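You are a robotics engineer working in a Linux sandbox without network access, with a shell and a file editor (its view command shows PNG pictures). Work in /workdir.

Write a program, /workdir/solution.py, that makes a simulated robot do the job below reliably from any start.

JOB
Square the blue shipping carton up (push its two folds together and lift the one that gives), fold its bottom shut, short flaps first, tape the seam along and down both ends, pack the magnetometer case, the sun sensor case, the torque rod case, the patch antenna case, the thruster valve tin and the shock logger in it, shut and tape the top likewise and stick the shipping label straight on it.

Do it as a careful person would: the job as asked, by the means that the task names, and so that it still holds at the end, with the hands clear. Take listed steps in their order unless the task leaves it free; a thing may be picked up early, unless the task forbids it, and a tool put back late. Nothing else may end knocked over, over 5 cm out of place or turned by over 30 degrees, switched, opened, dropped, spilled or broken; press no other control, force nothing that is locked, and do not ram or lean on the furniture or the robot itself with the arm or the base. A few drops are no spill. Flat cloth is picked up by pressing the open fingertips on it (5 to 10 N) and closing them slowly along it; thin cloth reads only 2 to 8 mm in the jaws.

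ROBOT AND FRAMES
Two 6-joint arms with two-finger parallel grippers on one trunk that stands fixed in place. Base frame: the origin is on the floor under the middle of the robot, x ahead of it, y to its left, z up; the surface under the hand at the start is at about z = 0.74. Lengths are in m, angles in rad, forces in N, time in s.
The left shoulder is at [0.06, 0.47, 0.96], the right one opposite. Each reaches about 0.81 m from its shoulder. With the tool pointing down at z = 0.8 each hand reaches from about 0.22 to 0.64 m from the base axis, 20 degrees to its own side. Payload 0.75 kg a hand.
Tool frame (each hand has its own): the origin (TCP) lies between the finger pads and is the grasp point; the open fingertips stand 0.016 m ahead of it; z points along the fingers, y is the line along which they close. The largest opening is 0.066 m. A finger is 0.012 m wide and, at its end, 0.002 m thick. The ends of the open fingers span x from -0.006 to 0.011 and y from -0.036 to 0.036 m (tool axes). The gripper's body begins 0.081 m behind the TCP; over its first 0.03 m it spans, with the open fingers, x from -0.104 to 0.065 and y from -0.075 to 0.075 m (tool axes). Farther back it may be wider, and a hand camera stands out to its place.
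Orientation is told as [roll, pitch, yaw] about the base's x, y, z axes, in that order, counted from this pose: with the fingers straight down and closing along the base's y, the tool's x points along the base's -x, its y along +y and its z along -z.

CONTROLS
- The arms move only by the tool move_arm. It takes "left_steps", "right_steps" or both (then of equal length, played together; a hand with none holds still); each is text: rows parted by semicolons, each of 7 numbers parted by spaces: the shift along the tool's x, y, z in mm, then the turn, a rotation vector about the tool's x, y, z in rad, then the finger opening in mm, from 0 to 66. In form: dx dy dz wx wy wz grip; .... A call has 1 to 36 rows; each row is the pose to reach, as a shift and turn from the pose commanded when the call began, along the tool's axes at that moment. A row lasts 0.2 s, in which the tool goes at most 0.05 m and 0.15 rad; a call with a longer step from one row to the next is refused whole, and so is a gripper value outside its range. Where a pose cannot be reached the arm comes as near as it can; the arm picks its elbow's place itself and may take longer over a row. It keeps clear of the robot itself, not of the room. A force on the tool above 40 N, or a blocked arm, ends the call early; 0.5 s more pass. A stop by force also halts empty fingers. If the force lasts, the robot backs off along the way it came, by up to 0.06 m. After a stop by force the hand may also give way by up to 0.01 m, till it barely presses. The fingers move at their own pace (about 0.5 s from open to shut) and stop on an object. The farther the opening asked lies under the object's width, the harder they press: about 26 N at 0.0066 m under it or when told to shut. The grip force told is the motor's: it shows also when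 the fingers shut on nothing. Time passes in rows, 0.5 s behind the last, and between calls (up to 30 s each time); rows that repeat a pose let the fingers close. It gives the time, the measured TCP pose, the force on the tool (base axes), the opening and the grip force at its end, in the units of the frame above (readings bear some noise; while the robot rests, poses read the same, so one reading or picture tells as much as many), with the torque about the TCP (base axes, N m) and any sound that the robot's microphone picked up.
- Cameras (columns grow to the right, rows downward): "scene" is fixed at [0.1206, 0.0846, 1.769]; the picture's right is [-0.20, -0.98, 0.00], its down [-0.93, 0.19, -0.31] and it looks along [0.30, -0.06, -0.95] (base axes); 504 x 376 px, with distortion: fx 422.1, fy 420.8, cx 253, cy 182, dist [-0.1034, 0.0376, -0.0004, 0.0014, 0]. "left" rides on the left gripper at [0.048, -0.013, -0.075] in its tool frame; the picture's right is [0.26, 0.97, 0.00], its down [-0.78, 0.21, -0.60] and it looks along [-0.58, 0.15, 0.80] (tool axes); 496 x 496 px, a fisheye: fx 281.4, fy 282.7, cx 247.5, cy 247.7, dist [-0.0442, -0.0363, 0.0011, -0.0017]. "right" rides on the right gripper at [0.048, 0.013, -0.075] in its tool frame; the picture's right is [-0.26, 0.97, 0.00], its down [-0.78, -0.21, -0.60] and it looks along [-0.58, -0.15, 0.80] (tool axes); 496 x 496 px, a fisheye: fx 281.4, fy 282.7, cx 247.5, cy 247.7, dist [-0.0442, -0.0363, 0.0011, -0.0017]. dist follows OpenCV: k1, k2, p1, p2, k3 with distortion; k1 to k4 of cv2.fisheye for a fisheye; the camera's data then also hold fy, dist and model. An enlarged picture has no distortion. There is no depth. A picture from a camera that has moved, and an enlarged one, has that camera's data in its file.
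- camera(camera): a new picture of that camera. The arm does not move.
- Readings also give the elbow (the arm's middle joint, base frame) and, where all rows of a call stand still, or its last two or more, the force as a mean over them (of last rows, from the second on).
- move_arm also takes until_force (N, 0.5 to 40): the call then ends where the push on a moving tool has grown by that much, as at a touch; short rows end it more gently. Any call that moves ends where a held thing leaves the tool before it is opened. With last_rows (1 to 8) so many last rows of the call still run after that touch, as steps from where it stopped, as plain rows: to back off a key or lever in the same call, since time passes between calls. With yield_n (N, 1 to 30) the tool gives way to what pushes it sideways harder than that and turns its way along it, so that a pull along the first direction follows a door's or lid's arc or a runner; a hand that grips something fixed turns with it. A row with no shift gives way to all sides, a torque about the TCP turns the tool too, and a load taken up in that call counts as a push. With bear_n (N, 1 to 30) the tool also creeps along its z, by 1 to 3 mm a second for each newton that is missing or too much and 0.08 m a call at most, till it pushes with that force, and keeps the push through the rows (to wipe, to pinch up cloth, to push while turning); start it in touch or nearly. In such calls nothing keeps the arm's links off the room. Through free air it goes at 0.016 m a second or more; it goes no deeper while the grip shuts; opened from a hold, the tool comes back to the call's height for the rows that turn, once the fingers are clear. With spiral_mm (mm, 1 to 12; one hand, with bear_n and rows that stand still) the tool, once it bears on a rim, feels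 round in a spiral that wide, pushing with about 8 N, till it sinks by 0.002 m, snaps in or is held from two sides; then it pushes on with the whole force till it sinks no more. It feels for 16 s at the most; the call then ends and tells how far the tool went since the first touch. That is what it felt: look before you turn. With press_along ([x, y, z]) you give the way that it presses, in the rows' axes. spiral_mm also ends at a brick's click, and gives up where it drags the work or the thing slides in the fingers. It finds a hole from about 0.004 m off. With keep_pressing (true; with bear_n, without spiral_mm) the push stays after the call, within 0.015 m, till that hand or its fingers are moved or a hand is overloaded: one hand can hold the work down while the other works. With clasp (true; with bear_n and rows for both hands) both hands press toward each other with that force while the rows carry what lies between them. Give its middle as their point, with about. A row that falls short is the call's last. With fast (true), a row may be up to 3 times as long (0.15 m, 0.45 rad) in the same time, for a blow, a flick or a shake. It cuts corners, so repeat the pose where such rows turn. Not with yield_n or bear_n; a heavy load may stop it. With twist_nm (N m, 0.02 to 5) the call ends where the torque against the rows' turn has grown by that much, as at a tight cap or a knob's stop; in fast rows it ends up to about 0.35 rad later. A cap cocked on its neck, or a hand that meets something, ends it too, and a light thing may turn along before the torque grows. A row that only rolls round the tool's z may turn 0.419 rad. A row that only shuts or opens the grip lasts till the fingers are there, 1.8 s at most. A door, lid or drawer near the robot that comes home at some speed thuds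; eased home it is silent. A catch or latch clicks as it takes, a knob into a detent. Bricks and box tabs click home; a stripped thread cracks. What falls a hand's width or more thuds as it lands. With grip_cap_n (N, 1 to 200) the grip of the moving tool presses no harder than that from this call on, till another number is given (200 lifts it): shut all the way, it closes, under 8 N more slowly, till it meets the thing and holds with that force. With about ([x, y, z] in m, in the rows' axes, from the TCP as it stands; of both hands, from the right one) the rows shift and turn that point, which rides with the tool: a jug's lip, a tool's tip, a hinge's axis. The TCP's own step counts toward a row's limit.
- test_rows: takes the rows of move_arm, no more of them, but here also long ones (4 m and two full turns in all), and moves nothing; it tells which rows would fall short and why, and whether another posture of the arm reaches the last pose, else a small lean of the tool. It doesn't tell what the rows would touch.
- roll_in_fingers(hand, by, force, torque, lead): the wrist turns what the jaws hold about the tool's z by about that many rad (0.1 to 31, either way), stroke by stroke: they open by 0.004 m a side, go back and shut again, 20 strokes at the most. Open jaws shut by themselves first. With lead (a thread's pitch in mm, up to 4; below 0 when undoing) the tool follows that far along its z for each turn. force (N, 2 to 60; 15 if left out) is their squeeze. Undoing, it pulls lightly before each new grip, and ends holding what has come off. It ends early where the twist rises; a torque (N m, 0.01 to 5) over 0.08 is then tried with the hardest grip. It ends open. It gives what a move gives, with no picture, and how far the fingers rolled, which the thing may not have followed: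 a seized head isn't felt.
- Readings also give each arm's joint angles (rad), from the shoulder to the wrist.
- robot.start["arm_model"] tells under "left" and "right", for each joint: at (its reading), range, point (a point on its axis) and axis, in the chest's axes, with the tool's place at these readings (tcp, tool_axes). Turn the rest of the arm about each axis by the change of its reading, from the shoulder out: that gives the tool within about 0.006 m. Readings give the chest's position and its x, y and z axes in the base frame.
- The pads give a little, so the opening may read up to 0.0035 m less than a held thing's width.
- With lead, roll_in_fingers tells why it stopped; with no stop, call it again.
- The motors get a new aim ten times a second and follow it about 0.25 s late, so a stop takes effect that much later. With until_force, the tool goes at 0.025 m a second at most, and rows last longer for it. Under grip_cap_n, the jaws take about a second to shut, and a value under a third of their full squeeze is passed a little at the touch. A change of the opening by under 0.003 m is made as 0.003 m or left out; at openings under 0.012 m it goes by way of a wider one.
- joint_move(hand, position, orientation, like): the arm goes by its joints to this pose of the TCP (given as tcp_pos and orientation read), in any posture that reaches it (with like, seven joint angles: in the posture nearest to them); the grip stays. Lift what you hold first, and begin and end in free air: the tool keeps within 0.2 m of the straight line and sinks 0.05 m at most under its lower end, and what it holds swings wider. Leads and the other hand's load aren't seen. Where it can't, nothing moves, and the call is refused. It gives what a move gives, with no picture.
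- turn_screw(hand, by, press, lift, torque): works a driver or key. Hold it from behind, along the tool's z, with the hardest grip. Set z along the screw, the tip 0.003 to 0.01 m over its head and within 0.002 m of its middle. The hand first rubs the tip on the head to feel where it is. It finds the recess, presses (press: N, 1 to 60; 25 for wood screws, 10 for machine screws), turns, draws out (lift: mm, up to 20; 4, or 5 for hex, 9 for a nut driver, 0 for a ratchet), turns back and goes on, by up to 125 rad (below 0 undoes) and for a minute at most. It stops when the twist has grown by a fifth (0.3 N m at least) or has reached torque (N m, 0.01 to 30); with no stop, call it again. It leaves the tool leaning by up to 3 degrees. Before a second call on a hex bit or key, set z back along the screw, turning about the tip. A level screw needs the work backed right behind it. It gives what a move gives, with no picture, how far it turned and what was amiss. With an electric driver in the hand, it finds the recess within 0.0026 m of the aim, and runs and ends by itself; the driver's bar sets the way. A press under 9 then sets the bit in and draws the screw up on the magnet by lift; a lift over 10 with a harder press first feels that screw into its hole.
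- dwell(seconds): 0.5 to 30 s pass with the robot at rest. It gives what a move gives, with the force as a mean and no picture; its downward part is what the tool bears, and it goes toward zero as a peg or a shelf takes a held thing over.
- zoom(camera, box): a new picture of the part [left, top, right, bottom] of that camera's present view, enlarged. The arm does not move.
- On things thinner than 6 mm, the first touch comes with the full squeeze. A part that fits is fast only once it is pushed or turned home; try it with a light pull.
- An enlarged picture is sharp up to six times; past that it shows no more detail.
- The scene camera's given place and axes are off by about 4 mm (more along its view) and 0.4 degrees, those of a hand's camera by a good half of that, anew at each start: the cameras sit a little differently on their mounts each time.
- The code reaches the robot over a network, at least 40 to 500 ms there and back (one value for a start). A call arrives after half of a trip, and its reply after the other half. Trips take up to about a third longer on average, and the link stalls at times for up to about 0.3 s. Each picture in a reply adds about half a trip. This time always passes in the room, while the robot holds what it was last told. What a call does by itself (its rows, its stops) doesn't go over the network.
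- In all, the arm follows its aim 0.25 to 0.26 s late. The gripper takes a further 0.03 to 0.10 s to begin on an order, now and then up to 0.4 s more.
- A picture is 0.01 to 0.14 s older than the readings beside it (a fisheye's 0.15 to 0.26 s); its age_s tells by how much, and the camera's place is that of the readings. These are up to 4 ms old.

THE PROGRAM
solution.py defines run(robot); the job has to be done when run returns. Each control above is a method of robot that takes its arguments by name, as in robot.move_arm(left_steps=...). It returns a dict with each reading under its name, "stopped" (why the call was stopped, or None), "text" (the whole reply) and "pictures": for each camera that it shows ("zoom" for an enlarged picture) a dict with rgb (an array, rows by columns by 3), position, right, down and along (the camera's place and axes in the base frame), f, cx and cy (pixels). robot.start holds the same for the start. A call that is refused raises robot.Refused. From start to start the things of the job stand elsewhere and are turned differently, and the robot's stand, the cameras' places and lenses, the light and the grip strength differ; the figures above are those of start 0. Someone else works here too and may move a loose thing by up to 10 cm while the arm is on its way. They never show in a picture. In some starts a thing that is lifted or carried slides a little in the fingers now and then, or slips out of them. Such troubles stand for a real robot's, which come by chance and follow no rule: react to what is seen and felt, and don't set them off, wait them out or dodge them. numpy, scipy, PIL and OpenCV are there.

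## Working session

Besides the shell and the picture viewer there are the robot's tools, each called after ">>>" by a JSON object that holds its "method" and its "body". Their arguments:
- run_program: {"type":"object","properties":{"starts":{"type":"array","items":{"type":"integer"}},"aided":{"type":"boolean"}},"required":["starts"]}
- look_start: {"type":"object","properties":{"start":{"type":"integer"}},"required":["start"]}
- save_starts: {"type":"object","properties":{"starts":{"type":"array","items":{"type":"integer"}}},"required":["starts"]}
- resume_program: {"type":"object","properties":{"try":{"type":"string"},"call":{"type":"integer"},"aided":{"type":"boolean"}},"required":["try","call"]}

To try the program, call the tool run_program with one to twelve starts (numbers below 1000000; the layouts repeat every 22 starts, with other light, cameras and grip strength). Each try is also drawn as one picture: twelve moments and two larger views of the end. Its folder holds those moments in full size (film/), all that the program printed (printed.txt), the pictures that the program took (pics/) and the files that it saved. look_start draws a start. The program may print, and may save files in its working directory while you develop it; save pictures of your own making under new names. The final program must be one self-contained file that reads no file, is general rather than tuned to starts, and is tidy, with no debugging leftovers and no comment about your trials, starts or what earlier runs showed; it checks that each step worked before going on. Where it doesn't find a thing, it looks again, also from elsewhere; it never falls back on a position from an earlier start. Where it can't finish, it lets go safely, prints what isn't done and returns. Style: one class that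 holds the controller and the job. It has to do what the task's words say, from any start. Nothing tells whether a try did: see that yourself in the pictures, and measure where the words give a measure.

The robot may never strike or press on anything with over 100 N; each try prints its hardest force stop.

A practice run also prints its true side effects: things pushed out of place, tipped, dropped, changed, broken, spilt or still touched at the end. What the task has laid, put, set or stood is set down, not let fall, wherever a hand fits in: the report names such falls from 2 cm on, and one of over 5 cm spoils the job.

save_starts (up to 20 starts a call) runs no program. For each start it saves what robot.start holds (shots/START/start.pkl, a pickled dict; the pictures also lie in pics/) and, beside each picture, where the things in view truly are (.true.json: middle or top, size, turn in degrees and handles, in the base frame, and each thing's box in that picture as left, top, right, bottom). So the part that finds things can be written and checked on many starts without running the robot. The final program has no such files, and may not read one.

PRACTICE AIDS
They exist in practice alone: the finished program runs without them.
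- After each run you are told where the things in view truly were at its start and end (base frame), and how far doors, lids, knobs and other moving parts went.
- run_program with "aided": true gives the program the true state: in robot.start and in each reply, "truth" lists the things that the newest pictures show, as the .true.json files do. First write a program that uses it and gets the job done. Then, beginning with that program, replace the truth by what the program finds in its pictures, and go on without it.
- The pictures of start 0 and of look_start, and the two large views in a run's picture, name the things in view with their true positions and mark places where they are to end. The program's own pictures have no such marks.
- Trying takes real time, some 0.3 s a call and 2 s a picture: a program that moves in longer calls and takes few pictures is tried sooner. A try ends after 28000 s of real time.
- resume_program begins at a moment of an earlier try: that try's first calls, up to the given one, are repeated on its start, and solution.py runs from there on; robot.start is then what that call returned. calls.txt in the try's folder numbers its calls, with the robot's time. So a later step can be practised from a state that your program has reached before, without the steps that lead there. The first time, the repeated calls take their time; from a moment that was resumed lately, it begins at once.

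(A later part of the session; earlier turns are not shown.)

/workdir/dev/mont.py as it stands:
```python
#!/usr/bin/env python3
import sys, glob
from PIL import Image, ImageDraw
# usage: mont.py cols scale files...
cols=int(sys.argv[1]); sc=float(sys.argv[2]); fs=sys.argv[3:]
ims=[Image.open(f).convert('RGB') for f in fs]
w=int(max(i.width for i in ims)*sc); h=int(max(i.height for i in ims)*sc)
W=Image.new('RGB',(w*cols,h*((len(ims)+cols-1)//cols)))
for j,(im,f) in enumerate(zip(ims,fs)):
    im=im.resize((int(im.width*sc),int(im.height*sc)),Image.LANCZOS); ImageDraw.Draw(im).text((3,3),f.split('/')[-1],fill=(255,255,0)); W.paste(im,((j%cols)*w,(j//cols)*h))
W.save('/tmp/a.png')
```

```bash
cd /workdir/src; for f in xg.py x1.py x2.py x7.py x8.py x9.py x10.py; do echo "#### $f"; cat $f; done; echo; sed -n '/^def run/,$p' ../runs/048_start2/solution.py
```

```text
#### xg.py
ROLLER=vec(0.141,-0.05,0)
def gunpose(at,u,tau):
    x=-UP*math.cos(tau)-u*math.sin(tau); T=facing((0,0,0),np.cross(UP,u),x=x); T[:3,3]=at-T[:3,:3]@ROLLER; return T
#### x1.py
def run(robot):
    s = Dev(robot); d = pickle.load(open('/workdir/runs/035_start2/d5.pkl', 'rb')); s.n = d['n']; s.truth = d['truth']; s.scene = d['scene']
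    for h in HANDS: s.sent[h] = backed(pose(*d['cmd'][h]), -TIP); s.grip[h] = d['grip'][h] / 1000
    s.calibration[:12] = np.radians([1.4, -0.5, 0.2, -4.1, -0.3, -1.0, -0.4, 0, -0.2, -0.4, 1.6, 1.5])
    C = vec(0.388, -0.035, 0.927); ex = heading(rad(-36)); eb = np.cross(UP, ex); u = -ex
    s.move({RIGHT: (s.aim(RIGHT), 0.04)}, rest=2); s.move({RIGHT: shifted(s.aim(RIGHT), UP * 0.06)}); s.show()
    def W(h, phi, out=0):
        n, lean = (-eb, 25) if h == LEFT else (eb, 0)
        t = rad(np.interp(phi, [0, 90], [40, 30])); f = rad(phi); z = (n * math.sin(t) - UP * math.cos(t)) * math.cos(rad(lean)) - u * math.sin(rad(lean))
        dd = n * math.sin(f) + UP * math.cos(f); m = -n * math.cos(f) + UP * math.sin(f)
        return facing(C - n * 0.087 + u * 0.03 + dd * np.interp(phi, [0, 90], [0.065, 0.05]) + m * (0.004 + out), z, x=u)
    for h in HANDS:
        s.move({h: shifted(s.aim(h), UP * (1.06 - s.aim(h)[2, 3]) + unit(SHOULDER[h] - C) * 0.06)})
        s.swing(h, shifted(W(h, 0, 0.07), UP * 0.05), 0); s.show(); s.move({h: W(h, 0, 0.03)}); s.show()
    s.move({h: [W(h, f) for f in range(0, 46, 5)] for h in HANDS}, speed=0.05); s.rep('a')
    s.move({h: [W(h, f) for f in range(50, 91, 5)] + [W(h, 90, -0.008)] for h in HANDS}, speed=0.05); s.rep('b'); s.save('d6')
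    R = facing(C, -UP * math.cos(rad(40)) - u * math.sin(rad(40)), x=u); T0 = s.aim(LEFT); t1 = C + u * 0.06; t1[2] = T0[2, 3]
    def S(t):
        Q = blend(T0, R, t); Q[:3, 3] = T0[:3, 3] + (t1 - T0[:3, 3]) * t + UP * 0.033 * t * abs(Q[2, 1]); return Q, OPEN * t
    s.move({RIGHT: shifted(s.aim(RIGHT), -u * 0.1)}, speed=0.05); s.rep('c')
    s.move({LEFT: [S(t) for t in np.linspace(0.1, 1, 10)]}, speed=0.05); s.show(); s.move({RIGHT: shifted(s.aim(RIGHT), UP * 0.1 - eb * 0.08)}); s.rep('s'); s.save('d7')
#### x2.py
ROLLER=vec(0.137,-0.05,0)
def run(robot):
    s = Dev(robot); s.load('/workdir/runs/037_start2/d7.pkl')
    G = upright((0.442, -0.338, 0.769), rad(5))
    s.H = facing((-0.05, -0.018, -0.017), -UP, x=(1, 0, 0)); T = G @ s.H
    s.move({RIGHT: shifted(s.aim(RIGHT), vec(0, -0.1, 0.02))})
    near = vec(0.3, 0, 2, 0, 1, -2.8); print(solve(RIGHT, T, near))
    s.swing(RIGHT, backed(T, 0.2), 0.05, near); s.move({RIGHT: backed(T, 0.06)}); s.show(); s.shot('h0', RIGHT)
    s.move({RIGHT: T}, speed=0.05); s.show(); s.set_grip({RIGHT: 0}, grip_cap_n=10); s.shot('h1', RIGHT); s.rep('a', G[:3, 3]); s.save('g0')
    nose = apply(G, (0.145, -0.05, -0.029)); pad = backed(T, TIP)[:3, 3]
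    def A(b): return shifted(T, apply(turned(pose(), G[:3, 1] * rad(b), nose), pad) - pad)
    s.move({RIGHT: [A(b) for b in (10, 20)]}, speed=0.05); s.rep(None, G[:3, 3])
    s.move({RIGHT: [A(b) for b in (30, 38)]}, speed=0.05); s.rep('b', G[:3, 3]);  s.set_grip({RIGHT: 0}, grip_cap_n=200); s.show()
    s.move({RIGHT: shifted(A(38), UP * 0.1)}, speed=0.05); s.shot('h2', RIGHT); s.rep('c', G[:3, 3]); s.call('dwell', seconds=5); s.rep(None, G[:3, 3]); s.save('g1')
#### x7.py
def run(robot):
    s = Dev(robot); s.restore('/workdir/runs/044_start2/t4.pkl'); C, u = s.C, s.u; w = -np.cross(UP, u)
    W = lambda a, b, t=0: gunpose(C + u * a + UP * b - w * 0.002, u, rad(t)) @ s.H
    s.move({RIGHT: [W(0.116, -0.055, 60)]}, speed=0.02); s.show()
    for t in range(55, 29, -5):
        s.move({RIGHT: [W(0.116 + max(0, 45 - t) * 0.0004, -0.055, t)]}, speed=0.02); s.show(str(t))
    s.move({RIGHT: W(0.17, -0.05, 40)}, speed=0.02); s.rep('b', C + u * 0.125 - UP * 0.03, 0.06)
    s.move({RIGHT: [W(0.165, 0.03, 35)]}, speed=0.02)
    s.move({LEFT: [shifted(s.aim(LEFT), UP * 0.08), shifted(s.aim(LEFT), UP * 0.1 + w * 0.15)]}); s.rep(None, C, 0.2)
    s.move({RIGHT: [W(0.05, 0.05, 20), W(-0.1, 0.05, 0)]}, speed=0.05)
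    s.save('t5')
    G = upright((0.442, -0.338, 0.769), rad(5)); T = G @ facing((-0.05, -0.018, -0.017), -UP, x=(1, 0, 0))
    nose = apply(G, (0.145, -0.05, -0.029)); pad = backed(T, TIP)[:3, 3]
    def A(b): return shifted(T, apply(turned(pose(), G[:3, 1] * rad(b), nose), pad) - pad)
    T0 = shifted(A(38), vec(-0.06, 0, 0.2))
    s.move({RIGHT: facing(T0[:3, 3], -UP, x=np.cross(UP, u))}); s.swing(RIGHT, T0, near=vec(0.3, 0, 2, 0, 1, -2.8)); s.rep(None)
    s.move({RIGHT: shifted(A(38), UP * 0.02)}, speed=0.08); s.move({RIGHT: A(37)}, speed=0.03); s.rep('c', G[:3, 3])
    s.set_grip({RIGHT: 0}, grip_cap_n=10); s.load[RIGHT] = NO_LOAD
    s.move({RIGHT: [A(b) for b in (30, 20)]}, speed=0.05); s.rep(None, G[:3, 3])
    s.move({RIGHT: [A(b) for b in (10, 0)]}, speed=0.05); s.rep(None, G[:3, 3])
    s.set_grip({RIGHT: 0.05}, grip_cap_n=200); s.move({RIGHT: backed(T, 0.15)}); s.rep('d', G[:3, 3]); s.save('t6')
    T = facing(C - u * 0.26 - w * 0.1 + UP * 0.06, -UP + u * 0.3 + w * 0.2, x=-u - w * 0.5); print(solve(RIGHT, T)); s.swing(RIGHT, T); s.shot('e', RIGHT); s.save('t7')
#### x8.py
def run(robot):
    s = Dev(robot); s.restore('/workdir/runs/039_start2/t0.pkl'); C, u = s.C, s.u; w = -np.cross(UP, u); D = []
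    s.load = {LEFT: NO_LOAD, RIGHT: (0.3, apply(inverse(s.H), (0.02, -0.005, -0.005)))}
    W = lambda a, b, t=0: gunpose(C + u * a + UP * b - w * 0.001, u, rad(t)) @ s.H
    def log():
        for h in HANDS: D.append((h, solve(h, s.sent[h], s.joints[h]), s.read_joints(h), s.joints[h], np.r_[s.reading[h + '_force'], s.reading[h + '_ft_torque']], s.side[h].copy()))
    def go(*k, sp=0.02):
        s.move({RIGHT: [W(*x) for x in k]}, speed=sp, rest=2); log(); r = apply(inverse(s.H), ROLLER)
        print(s.n, k[-1], np.round(np.array([u, w, UP]) @ (apply(s.at(RIGHT), r) - apply(s.aim(RIGHT), r)) * 1000), np.round((s.sent[RIGHT][2, 3] - s.read_pose(RIGHT)[2, 3]) * 1000))
    log(); s.move({LEFT: shifted(s.aim(LEFT), -UP * 0.012)}, speed=0.03)
    go((-0.16, -0.045, -15), sp=0.04); go((-0.14, -0.045, -15))
    for a in (-0.13, -0.125, -0.12, -0.115, -0.11): go((a, -0.045, -15))
    for b in (-0.03, -0.015): go((-0.11, b, -15))
    go((-0.115, 0.0, -15), (-0.118, 0.008, -15)); go((-0.11, 0.003, -15))
    for a in (-0.09, -0.07, -0.05, -0.03, -0.01): go((a, 0.0, -15 + (a + 0.11) * 150))
    s.rep('e', C - u * 0.08, 0.14); s.save('t1')
    s.move({LEFT: [shifted(s.aim(LEFT), UP * 0.05), (shifted(s.aim(LEFT), UP * 0.06 + w * 0.1), 0.04)]}); log()
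    L = facing(C + w * 0.062 + u * 0.0, -UP * math.cos(rad(40)) - w * math.sin(rad(40)) - u * 0.1, y=u); L = L if L[:3, 0] @ w < 0 else L @ pose(R=rot(UP * math.pi))
    s.move({LEFT: shifted(L, UP * 0.04)}); log(); s.move({LEFT: shifted(L, -UP * 0.012)}, speed=0.04); log(); s.move({LEFT: shifted(L, -UP * 0.018)}, speed=0.04)
    for a in (0.02, 0.05, 0.08, 0.11): go((a, 0.002, (a + 0.01) * 400))
    go((0.125, 0.002, 55), (0.132, -0.002, 60)); go((0.125, -0.008, 60))
    for b in (-0.015, -0.03, -0.045): go((0.114, b, 60))
    s.save('t2')
    for t in (45, 35, 25): go((0.116 + max(0, 45 - t) * 0.0003, -0.045, t))
    go((0.122, -0.06, 25)); go((0.17, -0.06, 45))
    s.rep('f', C + u * 0.125 - UP * 0.03, 0.12); pickle.dump(D, open('D.pkl', 'wb'))
#### x9.py
def run(robot):
    s = Dev(robot); s.restore('/workdir/runs/048_start2/t7.pkl')
    d = heading(rad(24)); Lc = vec(0.696, -0.345, 0.815); E = Lc - d * 0.057; side = np.cross(UP, d)
    def P(a, b, p): return facing(E + d * a + UP * b, d * math.cos(rad(p)) - UP * math.sin(rad(p)), x=side)
    s.move({RIGHT: shifted(s.aim(RIGHT), vec(-0.05, -0.1, 0.03))})
    T = P(-0.06, 0.06, 35); print(solve(RIGHT, T)); s.swing(RIGHT, T, 0.066); s.shot('a', RIGHT)
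    s.move({RIGHT: P(-0.035, 0.01, 35)}); s.show(); s.shot('b', RIGHT); s.rep('c', E, 0.12); s.save('l0')
    s.move({RIGHT: (P(-0.01, 0.0, 35), 0.024)}); s.move({RIGHT: P(0.012, -0.003, 35)}, speed=0.03); s.show(); s.shot('d', RIGHT)
    s.set_grip({RIGHT: 0}); s.show(); s.shot('e', RIGHT); print(s.truth['shipping label'])
    s.move({RIGHT: P(0.0, 0.02, 35)}, speed=0.03); s.show(); s.shot('f', RIGHT); print(s.truth['shipping label'])
    s.move({RIGHT: P(-0.03, 0.07, 35)}, speed=0.03); s.show(); s.shot('g', RIGHT); print(s.truth['shipping label'])
    s.move({RIGHT: P(-0.1, 0.14, 35)}, speed=0.05); s.show(); s.shot('h', RIGHT); s.rep('i', E + UP * 0.1 - d * 0.05, 0.16); print(s.truth['shipping label']); s.save('l1')
#### x10.py
def run(robot):
    s = Dev(robot); s.restore('/workdir/runs/051_start2/l1.pkl')
    u = heading(rad(147)); w = -np.cross(UP, u); C = vec(0.389, -0.041, 0.9285); Lc = C - w * 0.042; F = Lc + u * 0.057
    def P(h, p=25, back=0): return facing(F - u * (math.sqrt(0.01 - h * h) + back) + UP * h, u * math.cos(rad(p)) - UP * math.sin(rad(p)), x=np.cross(UP, u))
    def rep(n=None):
        s.show(); s.shot(n, 'scene', Lc, 0.1); t = s.truth['shipping label']; print('  label', np.round(np.array([u, w, UP]) @ (np.array(t['centre']) - Lc) * 1000), t['yaw'], t['tilt'], t['foot_top_z'])
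    s.swing(RIGHT, facing((0.5, -0.36, 1.08), vec(0.5, 0.5, -0.7), x=(-1, 1, 0)), near=s.joints[RIGHT] * vec(1, 1, 1, -1, -2, 0)); print(s.joints[RIGHT])
    T = shifted(P(0.06), UP * 0.03); q = solve(RIGHT, T); print(q, s.joints[RIGHT]); s.swing(RIGHT, T); rep('a')
    s.move({RIGHT: P(0.06)}, speed=0.04); rep()
    s.move({RIGHT: [P(h) for h in (0.05, 0.04, 0.03)]}, speed=0.03); rep()
    s.move({RIGHT: [P(h) for h in (0.02, 0.012)]}, speed=0.03); rep('b'); s.shot('b2', RIGHT); s.save('l2')
    z = -UP * math.cos(rad(40)) - unit(w + u * 0.6) * math.sin(rad(40)); Q = lambda a, h: facing(Lc + u * a + UP * h, z, x=u)
    s.swing(LEFT, Q(0.038, 0.05), 0); s.move({LEFT: [Q(0.038, -0.008)]}, speed=0.04); rep('c')
    s.move({LEFT: [Q(0.038, 0.02), Q(0.005, 0.02), Q(0.005, -0.008)]}, speed=0.04); rep()
    s.set_grip({RIGHT: 0.012}); rep('d')
    s.move({RIGHT: P(0.012, 25, 0.03)}, speed=0.03); rep('e'); s.move({RIGHT: P(0.04, 35, 0.045)}, speed=0.05); rep()
    s.move({LEFT: [Q(0.005, 0.03), Q(-0.038, 0.03), Q(-0.038, -0.008)]}, speed=0.04); rep(); s.move({LEFT: Q(0.08, 0.1)}); rep('f'); s.shot('g', RIGHT); s.save('l3')

def run(robot):
    s = Dev(robot); s.restore('/workdir/runs/044_start2/t4.pkl'); C, u = s.C, s.u; w = -np.cross(UP, u)
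    W = lambda a, b, t=0: gunpose(C + u * a + UP * b - w * 0.002, u, rad(t)) @ s.H
    s.move({RIGHT: [W(0.116, -0.055, 60)]}, speed=0.02); s.show()
    for t in range(55, 29, -5):
        s.move({RIGHT: [W(0.116 + max(0, 45 - t) * 0.0004, -0.055, t)]}, speed=0.02); s.show(str(t))
    s.move({RIGHT: W(0.17, -0.05, 40)}, speed=0.02); s.rep('b', C + u * 0.125 - UP * 0.03, 0.06)
    s.move({RIGHT: [W(0.165, 0.03, 35)]}, speed=0.02)
    s.move({LEFT: [shifted(s.aim(LEFT), UP * 0.08), shifted(s.aim(LEFT), UP * 0.1 + w * 0.15)]}); s.rep(None, C, 0.2)
    s.move({RIGHT: [W(0.05, 0.05, 20), W(-0.1, 0.05, 0)]}, speed=0.05)
    s.save('t5')
    G = upright((0.442, -0.338, 0.769), rad(5)); T = G @ facing((-0.05, -0.018, -0.017), -UP, x=(1, 0, 0))
    nose = apply(G, (0.145, -0.05, -0.029)); pad = backed(T, TIP)[:3, 3]
    def A(b): return shifted(T, apply(turned(pose(), G[:3, 1] * rad(b), nose), pad) - pad)
    T0 = shifted(A(38), vec(-0.06, 0, 0.2))
    s.move({RIGHT: facing(T0[:3, 3], -UP, x=np.cross(UP, u))}); s.swing(RIGHT, T0, near=vec(0.3, 0, 2, 0, 1, -2.8)); s.rep(None)
    s.move({RIGHT: shifted(A(38), UP * 0.02)}, speed=0.08); s.move({RIGHT: A(37)}, speed=0.03); s.rep('c', G[:3, 3])
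    s.set_grip({RIGHT: 0}, grip_cap_n=10); s.load[RIGHT] = NO_LOAD
    s.move({RIGHT: [A(b) for b in (30, 20)]}, speed=0.05); s.rep(None, G[:3, 3])
    s.move({RIGHT: [A(b) for b in (10, 0)]}, speed=0.05); s.rep(None, G[:3, 3])
    s.set_grip({RIGHT: 0.05}, grip_cap_n=200); s.move({RIGHT: backed(T, 0.15)}); s.rep('d', G[:3, 3]); s.save('t6')
    T = facing(C - u * 0.26 - w * 0.1 + UP * 0.06, -UP + u * 0.3 + w * 0.2, x=-u - w * 0.5); print(solve(RIGHT, T)); s.swing(RIGHT, T); s.shot('e', RIGHT); s.save('t7')
```

```bash
cd /workdir/dev; cat vis.py; echo '#### cal1'; cat cal1.py; echo '#### flaps'; cat flaps.py; echo '### lib'; grep -n "def " lib.py
```

```text
CARD, LONG, WIDE, FLAP = 0.0035, 0.24, 0.17, 0.0855
DIM = dict(hl=0.0505, hs=0.047, fl=0.0855, fs=0.0855, sl=0.0024, ss=0.004, card=0.0035)
def plates(p, R, shear, up, down, D=DIM):
    """The carton's twelve panels as (middle, half edge, half edge, outward normal)."""
    side = WIDE * V(math.cos(shear), math.sin(shear), 0); out = []
    corner = np.array([V(-LONG, 0, 0) - side, V(LONG, 0, 0) - side, V(LONG, 0, 0) + side, V(-LONG, 0, 0) + side]) / 2
    for i in range(4):
        a, b = corner[i], corner[(i + 1) % 4]; e = unit(b - a); n = V(e[1], -e[0], 0); m = (a + b) / 2 + n * D['card'] / 2
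        h, f, slot = (D['hs'], D['fs'], D['ss']) if i % 2 else (D['hl'], D['fl'], D['sl'])
        out.append([m, (b - a) / 2 + e * 0.001, UP * h, n])
        for z, t in ((UP, up[i]), (-UP, down[i])):
            d = z * math.cos(t) - n * math.sin(t)
            out.append([m + z * h + d * f / 2, (b - a) / 2 - e * slot, d * f / 2, n * math.cos(t) + z * math.sin(t)])
    out = np.array(out) @ R.T; out[:, 0] += p
    return out
def ring(n):
    t = (np.arange(n) + 0.5) / n * 2 - 1; o = np.ones(n)
    return np.concatenate([np.c_[t, -o], np.c_[o, t], np.c_[-t, o], np.c_[-o, -t]])
def outline(P, eye, uv):
    face = P[:, 0] + P[:, 3] * (np.sign(((eye - P[:, 0]) * P[:, 3]).sum(1)) * CARD / 2)[:, None]
    return face[:, None] + uv[None, :, :1] * P[:, None, 1] + uv[None, :, 1:] * P[:, None, 2]
def sample(img, uv):
    uv = uv.astype(np.float32); sh = uv.shape[:-1]; uv = uv.reshape(-1, sh[-1], 2)
    r = cv2.remap(img, uv[..., 0], uv[..., 1], cv2.INTER_LINEAR, borderMode=cv2.BORDER_REPLICATE)
    return r.reshape(sh + img.shape[2:])
def hand_mount(h):
    g = 1 if h == 'right' else -1
    return V(0.048, 0.013 * g, -0.075), frame([-0.575, -0.154 * g, 0.803], x=[-0.26 * g, 0.966, 0])
def posed(pic, p, R): return dict(pic, position=p, right=R[:, 0], down=R[:, 1], along=R[:, 2])
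def cam_axes(pic): return np.column_stack([pic['right'], pic['down'], pic['along']])
def own_mask(pic, h, gap):
    """Pixels of a hand camera's picture that its own gripper hides, or that lie outside its lens."""
    c = posed(pic, *hand_mount(h)); H, W = pic['rgb'].shape[:2]; m = np.zeros((H, W), np.uint8); t = np.linspace(0, 1, 12)[:, None]
    for s in (-1, 1):
        y = gap / 2
        P = np.array([[-0.009, s * (y - 0.002), 0.019], [0.013, s * (y - 0.002), 0.019], [0.013, s * (y + 0.006), 0.019], [-0.009, s * (y + 0.006), 0.019],
                      [-0.045, s * (y - 0.002), -0.06], [0.032, s * (y - 0.002), -0.06], [0.032, s * (y + 0.035), -0.05], [-0.045, s * (y + 0.035), -0.05]])
        for a in range(8):
            for b in range(a):
                for k in range(b):
                    L = np.concatenate([P[a] + t * (P[b] - P[a]), P[b] + t * (P[k] - P[b]), P[k] + t * (P[a] - P[k])])
                    cv2.fillPoly(m, [np.round(project(c, L)).astype(np.int32)], 1)
    if pic.get('model') == 'fisheye':
        v, u = np.mgrid[:H, :W]; m[(np.hypot(u - pic['cx'], v - pic['cy']) > 262) | (v > 425)] = 1
    return m
def blueness(rgb):
    f = cv2.GaussianBlur(rgb.astype(np.float32), (0, 0), 0.6); return f[..., 2] - f[..., 0], f.sum(2)
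def rim_points(c, P, uv):
    """Indices and outward normals of the sampled panel edges that lie on the silhouette."""
    X = outline(P, c['position'], uv); n = len(uv) // 4; H, W = c['rgb'].shape[:2]
    U = project(c, X.reshape(-1, 3)).reshape(len(P), -1, 2); m = np.zeros((H * 2, W * 2), np.uint8)
    F = project(c, outline(P, c['position'], LOOP).reshape(-1, 3)).reshape(len(P), -1, 2)
    for f in F: cv2.fillPoly(m, [np.round(np.clip(f, -3000, 3000) * 2 + 0.5).astype(np.int32)], 255)
    T = np.gradient(U.reshape(len(P), 4, n, 2), axis=2).reshape(U.shape); N = T[..., ::-1] * V(1, -1); N /= np.linalg.norm(N, axis=2, keepdims=True) + 1e-9
    N *= np.sign((N * (U - U.mean(1, keepdims=True))).sum(2).sum(1))[:, None, None]
    U, N = U.reshape(-1, 2), N.reshape(-1, 2)
    S = sample(m, (U[:, None] + N[:, None] * V(-4, -2, 1.2, 2.5, 5)[:, None]) * 2 + 0.5)
    ok = (S[:, :2].min(1) > 127) & (S[:, 2:].max(1) < 127) & (U > 4).all(1) & (U < V(W - 5, H - 5)).all(1) & (unit_rows(X.reshape(-1, 3) - c['position']) @ c['along'] > 0.45)
    return np.flatnonzero(ok), U[ok], N[ok]
def unit_rows(A): return A / np.linalg.norm(A, axis=-1, keepdims=True)
_t = np.linspace(-1, 1, 9)[:-1]; _o = np.ones(8)
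LOOP = np.concatenate([np.c_[_t, -_o], np.c_[_o, _t], np.c_[-_t, _o], np.c_[-_o, -_t]])
def find_edges(blue, total, hidden, U, N, reach):
    """For each point, how far along its normal the blue ends; nan where that can't be seen."""
    t = np.arange(-reach - 4, reach + 5, dtype=float); at = U[:, None] + N[:, None] * t[:, None]
    B, S, Hd = sample(blue, at), sample(total, at), sample(hidden, at) > 0
    Q = np.clip(B / (S + 20) / 0.2, 0, 1); k = np.arange(4, len(t) - 4)
    ins = sum(Q[:, k - j] for j in (1, 2, 3)) / 3; out = sum(Q[:, k + j] for j in (1, 2, 3)) / 3
    bad = sum(Hd[:, k + j] for j in (-3, 0, 2, 4)) > 0
    score = np.where(bad, 0, ins - out); j = np.argmax(score - 0.25 * np.abs(t[k]) / reach, axis=1); r = np.arange(len(U)); c = k[j]
    seg = B[r[:, None], c[:, None] + np.arange(-4, 5)]; hi, lo = seg[:, :2].mean(1), seg[:, -2:].mean(1)
    d = t[c] - 2.5 + np.clip((seg[:, 2:7] - lo[:, None]) / np.maximum(hi - lo, 1)[:, None], 0, 1).sum(1)
    return np.where(score[r, j] > 0.45, d, np.nan)
#### cal1
import sys
exec(open('/workdir/dev/lib.py').read()); exec(open('/workdir/dev/vis.py').read())
from scipy.optimize import least_squares
UV=ring(12)
def flat(t,D=DIM):
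    ex=hor(rad(t['yaw'])); R=np.column_stack([ex,UP,np.cross(ex,UP)]); sh=rad(2)
    p=V(*t['centre'][:2],0.7435)+R@V(math.cos(sh),math.sin(sh),0)*WIDE/2
    return plates(p,R,sh,[0]*4,[0]*4,D)
def fit(d,P,draw=False):
    pic=d['pic']; h=d['cam']; B,S=blueness(pic['rgb']); hid=own_mask(pic,h,0.066)*255 if h!='scene' else np.zeros(B.shape,np.uint8)
    x=np.zeros(6); p0,R0=pic['position'],cam_axes(pic); cam=lambda x:posed(pic,p0+x[:3],rv(x[3:])@R0)
    for reach in (40,25,12,6,4,3):
        i,U,N=rim_points(cam(x),P,UV); e=find_edges(B,S,hid,U,N,reach); ok=np.isfinite(e); i,N=i[ok],N[ok]; T=U[ok]+N*e[ok,None]
        X=outline(P,cam(x)['position'],UV).reshape(-1,3)[i]
        f=lambda x:np.r_[((project(cam(x),X)-T)*N).sum(1),x[:3]/0.02*reach/8,x[3:]/0.1*reach/8]
        r=least_squares(f,x,loss='cauchy',f_scale=reach/6,x_scale=0.01); x=r.x
    res=f(x)[:-6]
    if draw:
        im=pic['rgb'].copy(); im[hid>0]=im[hid>0]//2+V(60,0,0).astype(np.uint8)
        for u,q in zip(project(cam(x),X),res): cv2.circle(im,tuple(np.round(u).astype(int).tolist()),1,(0,255,0) if abs(q)<0.7 else (255,255,0),-1)
        return im
    J=r.jac; cov=np.linalg.inv(J.T@J)*0.3**2
    return dict(x=x,res=res,cov=cov,i=i,T=T,N=N)
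if __name__=='__main__':
    d,t=pickle.load(open('/workdir/runs/036_start5/cal.pkl','rb')); P=flat(t)
    ims=[fit(d[i],P,True) for i in (2,6,12,20,28,40)]
    Image.fromarray(np.vstack([np.hstack(ims[:3]),np.hstack(ims[3:])])).save('/tmp/a.png')
    for k in d[:30]:
        o=fit(k,P); print(k['cam'],len(o['res']),f"{np.median(abs(o['res'])):.2f}",np.round(o['x'][:3]*1000,1),np.round(np.degrees(o['x'][3:]),1),np.round(np.sqrt(np.diag(o['cov']))[:3]*1000,1))
#### flaps
def fold_short(s, h, H, n, dbg=None):
    sg = 1 if h == 'right' else -1
    def W(phi, r, out=0, g=66):
        t = rad(np.interp(phi, [0, 60, 120], [42, 32, 29])); f = rad(phi); R = frame(n * math.sin(t) - UP * math.cos(t), y=sg * n)
        d = n * math.sin(f) + UP * math.cos(f); m = -n * math.cos(f) + UP * math.sin(f)
        return (*at(H + d * r + m * (0.003 + out) - sg * R[:, 1] * g / 2000, R), g)
    w = W(0, 0.062, 0.04)[:2]; s.travel(h, *w, g=66); s.settle(**{h: w}); off = (s.cmd[h][0] - w[0]) * 0.5
    def O(w): return (w[0] + off, *w[1:])
    s.go(**{h: O(W(0, 0.062))[:2]}, step=0.012)
    s.play({h: [O(W(f, np.interp(f, [0, 50, 85, 130], [0.062, 0.062, 0.044, 0.04]))) for f in range(5, 131, 5)]}); s.show(); s.rep()
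    s.play({h: [O(W(130 + 21 * t, 0.04, 0, 66 - 40 * t)) for t in np.linspace(0.2, 1, 5)]}); s.show(); s.rep(dbg)
    s.call('dwell', seconds=8); s.rep()
    s.play({h: [O(W(151 - 21 * t, 0.04, 0, 26 + 40 * t)) for t in np.linspace(0.25, 1, 4)] + [O(W(f, 0.04)) for f in range(120, 59, -10)]})
    s.go(**{h: (s.cmd[h][0] + UP * 0.04 - n * 0.04, None)}); s.rep()
def fold_long(s, h, H, n, u, lean, g):
    def W(phi, r, out=0):
        t = rad(np.interp(phi, [0, 90], [35, 15])); f = rad(phi); z = (n * math.sin(t) - UP * math.cos(t)) * math.cos(rad(lean)) - u * math.sin(rad(lean))
        R = frame(z, x=u) if h == 'left' else frame(z, x=-n)
        d = n * math.sin(f) + UP * math.cos(f); m = -n * math.cos(f) + UP * math.sin(f)
        return at(H + d * r + m * (0.004 + out), R)
    w = W(0, 0.06, 0.04); s.travel(h, *w, g=g); s.settle(**{h: w}); off = s.cmd[h][0] - w[0]; s.go(**{h: W(0, 0.06)}, step=0.01)
    for a, b in ((0, 45), (45, 90)):
        s.track(lambda h, t: (lambda w: (w[0] + off * 0.5, w[1]))(W(a + (b - a) * t, 0.064 - 0.008 * (a + (b - a) * t) / 90)), 11, [h]); s.show(); s.rep(f'{h}{b}')
    s.press(h, 10); s.show(); s.rep()
Base.fold_short = fold_short; Base.fold_long = fold_long
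### lib
9:def V(*a): return np.array(a, float)
10:def unit(v): return np.asarray(v, float) / np.linalg.norm(v)
11:def rv(v): return Rot.from_rotvec(v).as_matrix()
12:def logr(R): return Rot.from_matrix(R).as_rotvec()
13:def Rz(a): return rv([0, 0, a])
14:def Ry(a): return rv([0, a, 0])
15:def Rx(a): return rv([a, 0, 0])
16:def from_rpy(o): return Rot.from_euler('xyz', o).as_matrix() @ DOWN
17:def to_rpy(R): return Rot.from_matrix(R @ DOWN).as_euler('xyz')
19:def frame(z, x=None, y=None):
28:    def __init__(s, robot):
34:    def note(s, r):
38:    def call(s, name, **k):
41:    def pose(s, h): return V(*s.last[h + '_tcp_pos']), from_rpy(s.last[h + '_orientation'])
42:    def show(s, tag=''):
49:    def save(s, name):
52:    def load(s, path):
54:    def path(s, h, way, n):
58:    def play(s, paths, grips=None, **k):
79:    def go(s, left=None, right=None, step=0.04, turn=0.13, grips=None, hold=0, **k):
84:    def jm(s, h, p, R, branch=None):
91:    def snap(s, cam, name=None, box=None):
96:    def joints(s):
104:def chain(h, q):
108:def fk(h, q):
110:def jac(h, q):
113:def wrap(a): return (np.asarray(a) + math.pi) % (2 * math.pi) - math.pi
114:def ik_all(h, p, R):
123:def ik(h, p, R, near=None):
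128:def margin(q): return -9 if q is None else float(np.minimum(q - LO, HI - q).min())
129:def qread(r, h): return np.delete(V(*r[h + '_joint angles']), 2) * SIGN[h]
131:def project(c, P):
144:def rays(c, uv):
155:def onplane(c, uv, z):
157:def boxat(c, p, r):
161:def settle(s, tol=0.002, tries=3, gain=1.0, **T):
170:def view(s, name, p, r=0.25): return s.snap('scene', name, boxat(s.scene, p, r))
173:def at(tip, R): return (np.asarray(tip, float) - 0.016 * R[:, 2], R)
174:def tip(s, h):
177:def state(s, tag=''):
179:def state_old(s, tag=''):
182:def handcam(s, h):
186:def hview(s, h, name, p, r): return s.snap(h, name, boxat(handcam(s, h), p, r))
188:def ortho(pic, C, ex, z, sx, sy, res=0.0005):
197:def hor(a): return V(math.cos(a), math.sin(a), 0)
198:def slerp(A, B, t): return A @ rv(logr(A.T @ B) * t)
199:def fine(s, h, keys, step=0.03, turn=0.12):
201:def track(s, fn, n, hands=HANDS, **k):
204:def parts(s, keys=('wall',)):
208:def high(h, p, R, z):
213:def travel(s, h, p, R, z=1.08, branch=None, g=None):
218:def pinch(s, h, tipP, R, g=50):
221:def press(s, h, mm):
223:def unpinch(s, h):
226:def rep(s, name=None, C=V(0.38, -0.02, 0.9), r=0.2): s.view(name, C, r); s.state(f"{s.last['time']:.0f}"); return s.joints()
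```

```bash
cd /workdir; sed -n 131,158p dev/lib.py; sed -n 186,196p dev/lib.py; for r in 013 014; do echo "### $r"; sed -n '/^def run/,$p' runs/${r}_start*/solution.py; done; cat runs/014*/printed.txt | cut -c1-220 | head -60; cat dev/e7.py; cat dev/last.sh dev/lay.py
```

```text
def project(c, P):
    P = np.atleast_2d(np.asarray(P, float)) - c['position']
    x, y, z = P @ c['right'], P @ c['down'], P @ c['along']
    m = c.get('model'); d = c.get('dist')
    if m == 'fisheye':
        r = np.hypot(x, y) + 1e-12; t = np.arctan2(r, z); k = t * (1 + d[0] * t**2 + d[1] * t**4 + d[2] * t**6 + d[3] * t**8) / r
        u, v = x * k, y * k
    else:
        u, v = x / z, y / z
        if m == 'radial':
            r2 = u * u + v * v; k = 1 + d[0] * r2 + d[1] * r2**2 + d[4] * r2**3
            u, v = u * k + 2 * d[2] * u * v + d[3] * (r2 + 2 * u * u), v * k + d[2] * (r2 + 2 * v * v) + 2 * d[3] * u * v
    return np.column_stack([c['cx'] + c['f'] * u, c['cy'] + c.get('fy', c['f']) * v])
def rays(c, uv):
    uv = np.atleast_2d(np.asarray(uv, float)); m = c.get('model'); d = c.get('dist')
    u, v = (uv[:, 0] - c['cx']) / c['f'], (uv[:, 1] - c['cy']) / c.get('fy', c['f']); w = np.ones_like(u)
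    if m == 'fisheye':
        r = np.hypot(u, v) + 1e-12; t = r.copy()
        for _ in range(12): t = np.minimum(r / (1 + d[0] * t**2 + d[1] * t**4 + d[2] * t**6 + d[3] * t**8), 1.4)
        u, v, w = u / r * np.sin(t), v / r * np.sin(t), np.cos(t)
    elif m == 'radial':
        u, v = cv2.undistortPoints(np.column_stack([u, v])[:, None], np.eye(3), np.asarray(d))[:, 0].T
    D = np.outer(u, c['right']) + np.outer(v, c['down']) + np.outer(w, c['along'])
    return D / np.linalg.norm(D, axis=1)[:, None]
def onplane(c, uv, z):
    D = rays(c, uv); return c['position'] + D * ((z - c['position'][2]) / D[:, 2])[:, None]
def boxat(c, p, r):
    u = project(c, p)[0]; k = c['f'] * r / np.linalg.norm(np.asarray(p) - c['position'])
def hview(s, h, name, p, r): return s.snap(h, name, boxat(handcam(s, h), p, r))
Base.hview = hview
def ortho(pic, C, ex, z, sx, sy, res=0.0005):
    ey = np.cross(UP, ex); X, Y = np.meshgrid(np.arange(-sx, sx, res), np.arange(sy, -sy, -res))
    P = V(C[0], C[1], z) + X[..., None] * ex + Y[..., None] * ey
    uv = project(pic, P.reshape(-1, 3)).reshape(*X.shape, 2).astype(np.float32)
    im = cv2.remap(pic['rgb'], uv[..., 0], uv[..., 1], cv2.INTER_CUBIC)
    for x in np.arange(-0.3, 0.3, 0.02):
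        for y in np.arange(-0.3, 0.3, 0.02):
            cv2.circle(im, (int(round((x + sx) / res)), int(round((sy - y) / res))), 3 if abs(x) + abs(y) < 1e-6 else 1, (0, 255, 0), -1)
    return im
### 013
def run(robot):
    s = Base(robot); s.n=21
    s.scene=s.snap('scene')
    c=s.truth['carton']; C=V(*c['centre']); C[2]=0.74; a=rad(c['yaw']); ex=V(math.cos(a),math.sin(a),0); ey=np.cross(UP,ex)
    def T(t): return frame(ex*math.sin(rad(t))-UP*math.cos(rad(t)), y=-ex)
    s.grip={'left':0,'right':0}
    s.cmd={'left':(V(0.457,0.199,0.749)-V(15.3,23,6.6)/1000,T(25)),'right':(V(0.352,-0.206,0.786)+V(6.8,22.7,23.6)/1000,T(-22))}
    def poses(t,sh,tl,tr,r=0.17):
        L=C-ex*(0.122-sh); L[2]=0.736
        H=C+ex*(0.12+sh); H[2]=0.7435
        return at(L,T(tl)),at(H+r*(ex*math.cos(rad(t))+UP*math.sin(rad(t))),T(tr))
    def run_(seq,name):
        P=[poses(*q) for q in seq]
        s.play({'left':[p[0] for p in P],'right':[p[1] for p in P]}); s.show(); s.view(name,C+ex*0.08+UP*0.05,0.24); print(seq[-1],s.truth['carton']['tilt'], s.joints())
    run_([(t,0.01,25,-22-(t-20),0.155) for t in range(22,45,3)],'a')
    run_([(t,0.01+(t-45)*0.002,25+(t-45)*0.5,-45-(t-45)*0.5,0.158) for t in range(47,75,3)],'b')
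    run_([(t,0.01+(t-45)*0.002,25+(t-45)*0.5,-45-(t-45)*0.5,0.158) for t in range(77,93,3)],'c')
    s.save('c2')
    s.go(right=(s.cmd['right'][0]+ex*0.15,None),step=0.015); s.view('d',C+ex*0.08+UP*0.05,0.24); print(s.joints())
    s.call('dwell',seconds=10); s.view('e',C+ex*0.08+UP*0.05,0.24); print(s.joints())
### 014
def run(robot):
    s = Base(robot); s.n=21
    s.scene=s.snap('scene')
    c=s.truth['carton']; C=V(*c['centre']); C[2]=0.74; a=rad(c['yaw']); ex=V(math.cos(a),math.sin(a),0); ey=np.cross(UP,ex)
    def T(t): return frame(ex*math.sin(rad(t))-UP*math.cos(rad(t)), y=-ex)
    s.grip={'left':0,'right':0}
    s.cmd={'left':(V(0.457,0.199,0.749)-V(15.3,23,6.6)/1000,T(25)),'right':(V(0.352,-0.206,0.786)+V(6.8,22.7,23.6)/1000,T(-22))}
    def poses(t,sh,tl,tr,r=0.17):
        L=C-ex*(0.122-sh-0.008); L[2]=0.734
        H=C+ex*(0.12+sh); H[2]=0.7435
        R=T(tr)
        return at(L,T(tl)),at(H+r*(ex*math.cos(rad(t))+UP*math.sin(rad(t)))+R[:,2]*0.008,R)
    def run_(seq,name):
        P=[poses(*q) for q in seq]
        s.play({'left':[p[0] for p in P],'right':[p[1] for p in P]}); s.show(); s.view(name,C+ex*0.08+UP*0.05,0.24); print(seq[-1],s.truth['carton']['tilt'], s.joints()['left wall'])
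    run_([(t,0.0,25,-22+(t-20)*0.5,0.16) for t in range(22,45,3)],'a')
    run_([(t,(t-45)*0.002,25+(t-45)*0.5,-10+(t-45)*0.3,0.165) for t in range(47,75,3)],'b')
    run_([(t,(t-45)*0.002,25+(t-45)*0.5,-10+(t-45)*0.3,0.168) for t in range(77,93,3)],'c')
    s.save('c2')
    run_([(t,0.094,50,-10+(t-45)*0.3,0.168) for t in range(95,105,3)],'d')
    s.go(right=(s.cmd['right'][0]+ex*0.13,None),step=0.015); s.view('e',C+ex*0.08+UP*0.05,0.24); print(s.joints())
[23] t=26.8  | l [0.463 0.208 0.75 ] e[ 5.6 15.4  1.1] r[ 1.2 -0.4  2.8] F[-2.9 13.5  0.8] g0.0 | r [ 0.363 -0.169  0.851] e[ -1.7 -14.4  -9.1] r[-1.5  0.8  1.7] F[ -5.4 -13.7   4.1] g0.0
(43, 0.0, 25, -10.5, 0.16) 0 34.2
[25] t=29.7  | l [0.451 0.153 0.747] e[ 8.3 13.3  0.2] r[ 1.4 -0.3  3. ] F[-4.2  9.5  0.7] g0.0 | r [ 0.368 -0.146  0.916] e[ 0.3 -6.2  5.9] r[ 0.4 -0.8  2. ] F[-4.4 -8.8  5.4] g0.0
(74, 0.058, 39.5, -1.3000000000000007, 0.165) 1 69.8
[27] t=31.9  | l [0.44  0.113 0.746] e[5.3 6.  1. ] r[ 1.1 -0.2  2.6] F[-4.2  5.8  0.8] g0.0 | r [ 0.371 -0.127  0.924] e[-1.4 -2.8  5.1] r[ 0.6 -0.7  2.1] F[-4.7 -6.9  2.5] g0.0
(92, 0.094, 48.5, 4.1, 0.168) 1 91.8
checkpoint c2 call 28
[29] t=33.7  | l [0.439 0.112 0.746] e[4.7 4.7 1.9] r[0.6 0.1 2.6] F[-3.2  6.3  0.6] g0.0 | r [ 0.38  -0.095  0.92 ] e[-1.9 -4.9  5.4] r[ 0.4 -0.5  2. ] F[-5.4 -9.4  2.6] g0.0
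(104, 0.094, 50, 7.699999999999999, 0.168) 2 104.8
{'left wall': 57.6, 'right wall': 57.6, 'back wall': 122.4, 'left top flap': 0.0, 'right bottom flap': -0.0, 'left bottom flap': 0.0, 'back bottom flap': 0.0, 'back top flap': 0.0, 'right top flap': -0.0}
def run(robot):
    s = Base(robot); s.load('/workdir/runs/017_start2/c4.pkl')
    c=s.truth['carton']; a=rad(c['yaw']); ex=hor(a); et=np.cross(UP,ex)
    C=V(*c['centre']); C[2]=0.827; M0=np.column_stack([ex,et,UP])
    def W(C,M,back=0,be=15):
        z=unit(V(-0.64,0.766,0)); n=V(0,0,1); R=frame(z*math.cos(rad(be))-n*math.sin(rad(be)),y=-n)
        return at(C+M@(V(0.013,-0.105,0.087)-R[:,2]*back),M@R)
    w=W(C,M0,0.07); print(ik_all('right',*w))
    s.go(right=(s.cmd['right'][0]+UP*0.1,None)); s.jm('right',w[0]+UP*0.08,w[1],0); s.go(right=w,grips={'right':50}); s.settle(right=w); s.show(); print(qread(s.last,'right'))
    s.snap('right','a')
    off=s.cmd['right'][0]-w[0]; w=W(C,M0); s.go(right=(w[0]+off,w[1]),step=0.02); s.settle(right=w); s.go(right=s.cmd['right'],grips={'right':0},hold=3); s.show()
    s.view('b',C,0.25); s.state()
    C1=V(0.38,-0.03,0); ex1=V(0,-1,0); M1=np.column_stack([ex1,-UP,np.cross(ex1,-UP)])
    def P(t):
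        c=C+(C1-C)*t; c[2]=0.74+0.087*math.cos(t*math.pi/2)+0.136*math.sin(t*math.pi/2)+0.04*min(1,t*5)
        return W(c,slerp(M0,M1,t))
    s.track(lambda h,t:P(t/2),12,['right']); s.show(); s.view('c',C,0.25); s.state()
    s.track(lambda h,t:P(0.5+t/2),12,['right']); s.show(); s.view('d',C,0.25); s.state()
    w=W(V(*C1[:2],0.876),M1,0,0); s.go(right=w,step=0.01,turn=0.05); s.show(); s.view('e',C,0.25); s.state()
    s.go(right=w,grips={'right':50},hold=3); s.go(right=W(V(*C1[:2],0.876),M1,0.1,0)); s.go(right=((0.3,-0.3,1.1),None)); s.view('f',C,0.25); s.state(); s.parts(('wall','flap'))
    s.save('d1')
#!/bin/bash
# montage of the named pictures of the newest run
cd /workdir; rm -f /tmp/a.png; date; d=$(ls -d runs/* | tail -1); echo $d; dev/mont.py ${1:-3} ${2:-1} $(ls $d/*.png | grep -v film.png)
import pickle
exec(open('/workdir/dev/lib.py').read()); import cv2
ims=[]
for st in range(20):
    c=pickle.load(open(f'/workdir/shots/{st}/start.pkl','rb'))['pictures']['scene']
    v,u=np.mgrid[:280,:400]; X=np.c_[1.0-v.ravel()/300,(200-u.ravel())/300,np.full(u.size,0.75)]
    U=project(c,X).astype(np.float32).reshape(280,400,2); im=cv2.remap(c['rgb'],U[...,0],U[...,1],cv2.INTER_LINEAR)
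    im=np.clip(im*1.3,0,255).astype(np.uint8); P=lambda p:(int(200-p[1]*300),int((1-p[0])*300))
    y=np.radians(140); R=np.array([[np.cos(y),-np.sin(y)],[np.sin(y),np.cos(y)]]); pts=[np.array((0.375,-0.1))+R@(np.array(k)*(0.122,0.087)) for k in ((1,1),(1,-1),(-1,-1),(-1,1))]
    cv2.polylines(im,[np.array([P(p) for p in pts])],True,(0,255,255)); cv2.putText(im,str(st),(5,15),0,0.5,(255,255,0)); ims.append(im)
Image.fromarray(np.vstack([np.hstack(ims[i:i+5]) for i in range(0,20,5)])).save('/tmp/a.png')
```

```bash
cd /workdir; cat shots/2/pics/*scene.true.json | head -c 5000; echo; ls shots/2/pics; cat shots/2/pics/000_scene.json; python3 dev/lay.py; ls /tmp/*.png | head
```

```text
{"time_s": 0.0, "things": [{"name": "blue shipping carton", "centre": [0.418, 0.073, 0.742], "size": [0.24, 0.101, 0.004], "yaw": -103.0, "tilt": 0, "foot_top_z": [0.74, 0.743]}, {"name": "magnetometer case", "centre": [0.372, 0.307, 0.754], "size": [0.075, 0.05, 0.028], "yaw": 64.0, "tilt": 0, "foot_top_z": [0.74, 0.768], "box": [172, 208, 205, 234]}, {"name": "blue shipping carton inside", "top": [0.374, 0.083, 0.828], "size": [0.228, 0.158], "yaw": -103.0}, {"name": "sun sensor case", "centre": [0.615, 0.26, 0.753], "size": [0.07, 0.045, 0.026], "yaw": -177.0, "tilt": 0, "foot_top_z": [0.74, 0.766], "box": [181, 122, 202, 150]}, {"name": "torque rod case", "centre": [0.668, 0.43, 0.754], "size": [0.1, 0.028, 0.028], "yaw": -19.0, "tilt": 0, "foot_top_z": [0.74, 0.768], "box": [123, 114, 141, 149]}, {"name": "patch antenna case", "centre": [0.534, 0.288, 0.751], "size": [0.055, 0.052, 0.022], "yaw": 175.0, "tilt": 0, "foot_top_z": [0.74, 0.762], "box": [177, 154, 197, 176]}, {"name": "thruster valve tin", "centre": [0.454, 0.323, 0.756], "size": [0.048, 0.048, 0.032], "yaw": -95.0, "tilt":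 0, "foot_top_z": [0.74, 0.772], "box": [169, 184, 187, 203]}, {"name": "shock logger", "centre": [0.411, 0.509, 0.75], "size": [0.06, 0.036, 0.02], "yaw": -163.0, "tilt": 0, "foot_top_z": [0.74, 0.76], "box": [104, 209, 125, 235]}, {"name": "shipping label", "centre": [0.696, -0.345, 0.815], "size": [0.076, 0.114, 0.0], "yaw": -66.0, "tilt": 0, "foot_top_z": [0.814, 0.816], "box": [367, 45, 412, 85]}, {"name": "blue shipping carton back bottom flap", "centre": [0.288, -0.072, 0.752], "handles": [[0.246, -0.102, 0.752]], "moves": "turns", "axis": [-0.22, -0.97, 0.0], "pivot": [0.33, -0.082, 0.752], "now": 0.0, "shut_open": [90.0, 0.0], "box": [289, 206, 377, 240]}, {"name": "blue shipping carton back wall", "centre": [0.38, -0.093, 0.752], "moves": "turns", "axis": [-0.97, 0.22, 0.0], "pivot": [0.353, -0.21, 0.75], "now": 178.0, "shut_open": [90.0, 0.0], "box": [287, 171, 376, 209]}, {"name": "blue shipping carton front bottom flap", "centre": [0.326, 0.094, 0.742], "handles": [[0.301, 0.139, 0.742]], "moves": "turns", "axis": [0.22, 0.97, 0.0], "pivot": [0.368, 0.084, 0.742], "now": 0.0, "shut_open": [90.0, 0.0], "box": [226, 207, 313, 239]}, {"name": "blue shipping carton left bottom flap", "centre": [0.338, 0.127, 0.749], "handles": [[0.298, 0.108, 0.75]], "moves": "turns", "axis": [-0.22, -0.97, 0.03], "pivot": [0.38, 0.117, 0.749], "now": 0.0, "shut_open": [90.0, 0.0], "box": [226, 205, 287, 236]}, {"name": "blue shipping carton back top flap", "centre": [0.471, -0.114, 0.752], "handles": [[0.505, -0.122, 0.752]], "moves": "turns", "axis": [0.22, 0.97, 0.0], "pivot": [0.429, -0.104, 0.752], "now": 0.0, "shut_open": [90.0, 0.0], "box": [289, 142, 343, 171]}, {"name": "blue shipping carton left wall", "centre": [0.426, 0.107, 0.749], "moves": "turns", "axis": [-0.97,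 0.22, 0.0], "pivot": [0.407, 0.024, 0.75], "now": 2.0, "shut_open": [90.0, 0.0], "box": [226, 171, 288, 205]}, {"name": "blue shipping carton front top flap", "centre": [0.509, 0.052, 0.742], "handles": [[0.543, 0.044, 0.742]], "moves": "turns", "axis": [-0.22, -0.97, 0.0], "pivot": [0.467, 0.061, 0.742], "now": 0.0, "shut_open": [90.0, 0.0], "box": [229, 143, 289, 172]}]}
000_left.json
000_left.png
000_left.true.json
000_right.json
000_right.png
000_right.true.json
000_scene.json
000_scene.png
000_scene.true.json
{"position": [0.1171, 0.1706, 1.817], "right": [-0.2031, -0.9792, 0.0], "down": [-0.9351, 0.1939, -0.2966], "along": [0.2904, -0.0602, -0.955], "f": 404.6, "cx": 253.0, "cy": 182.0, "fy": 403.3, "dist": [-0.1034, 0.0376, -0.0004, 0.0014, 0], "model": "radial", "age_s": 0.032}/tmp/a.png
/tmp/m0.png
/tmp/m12.png
```

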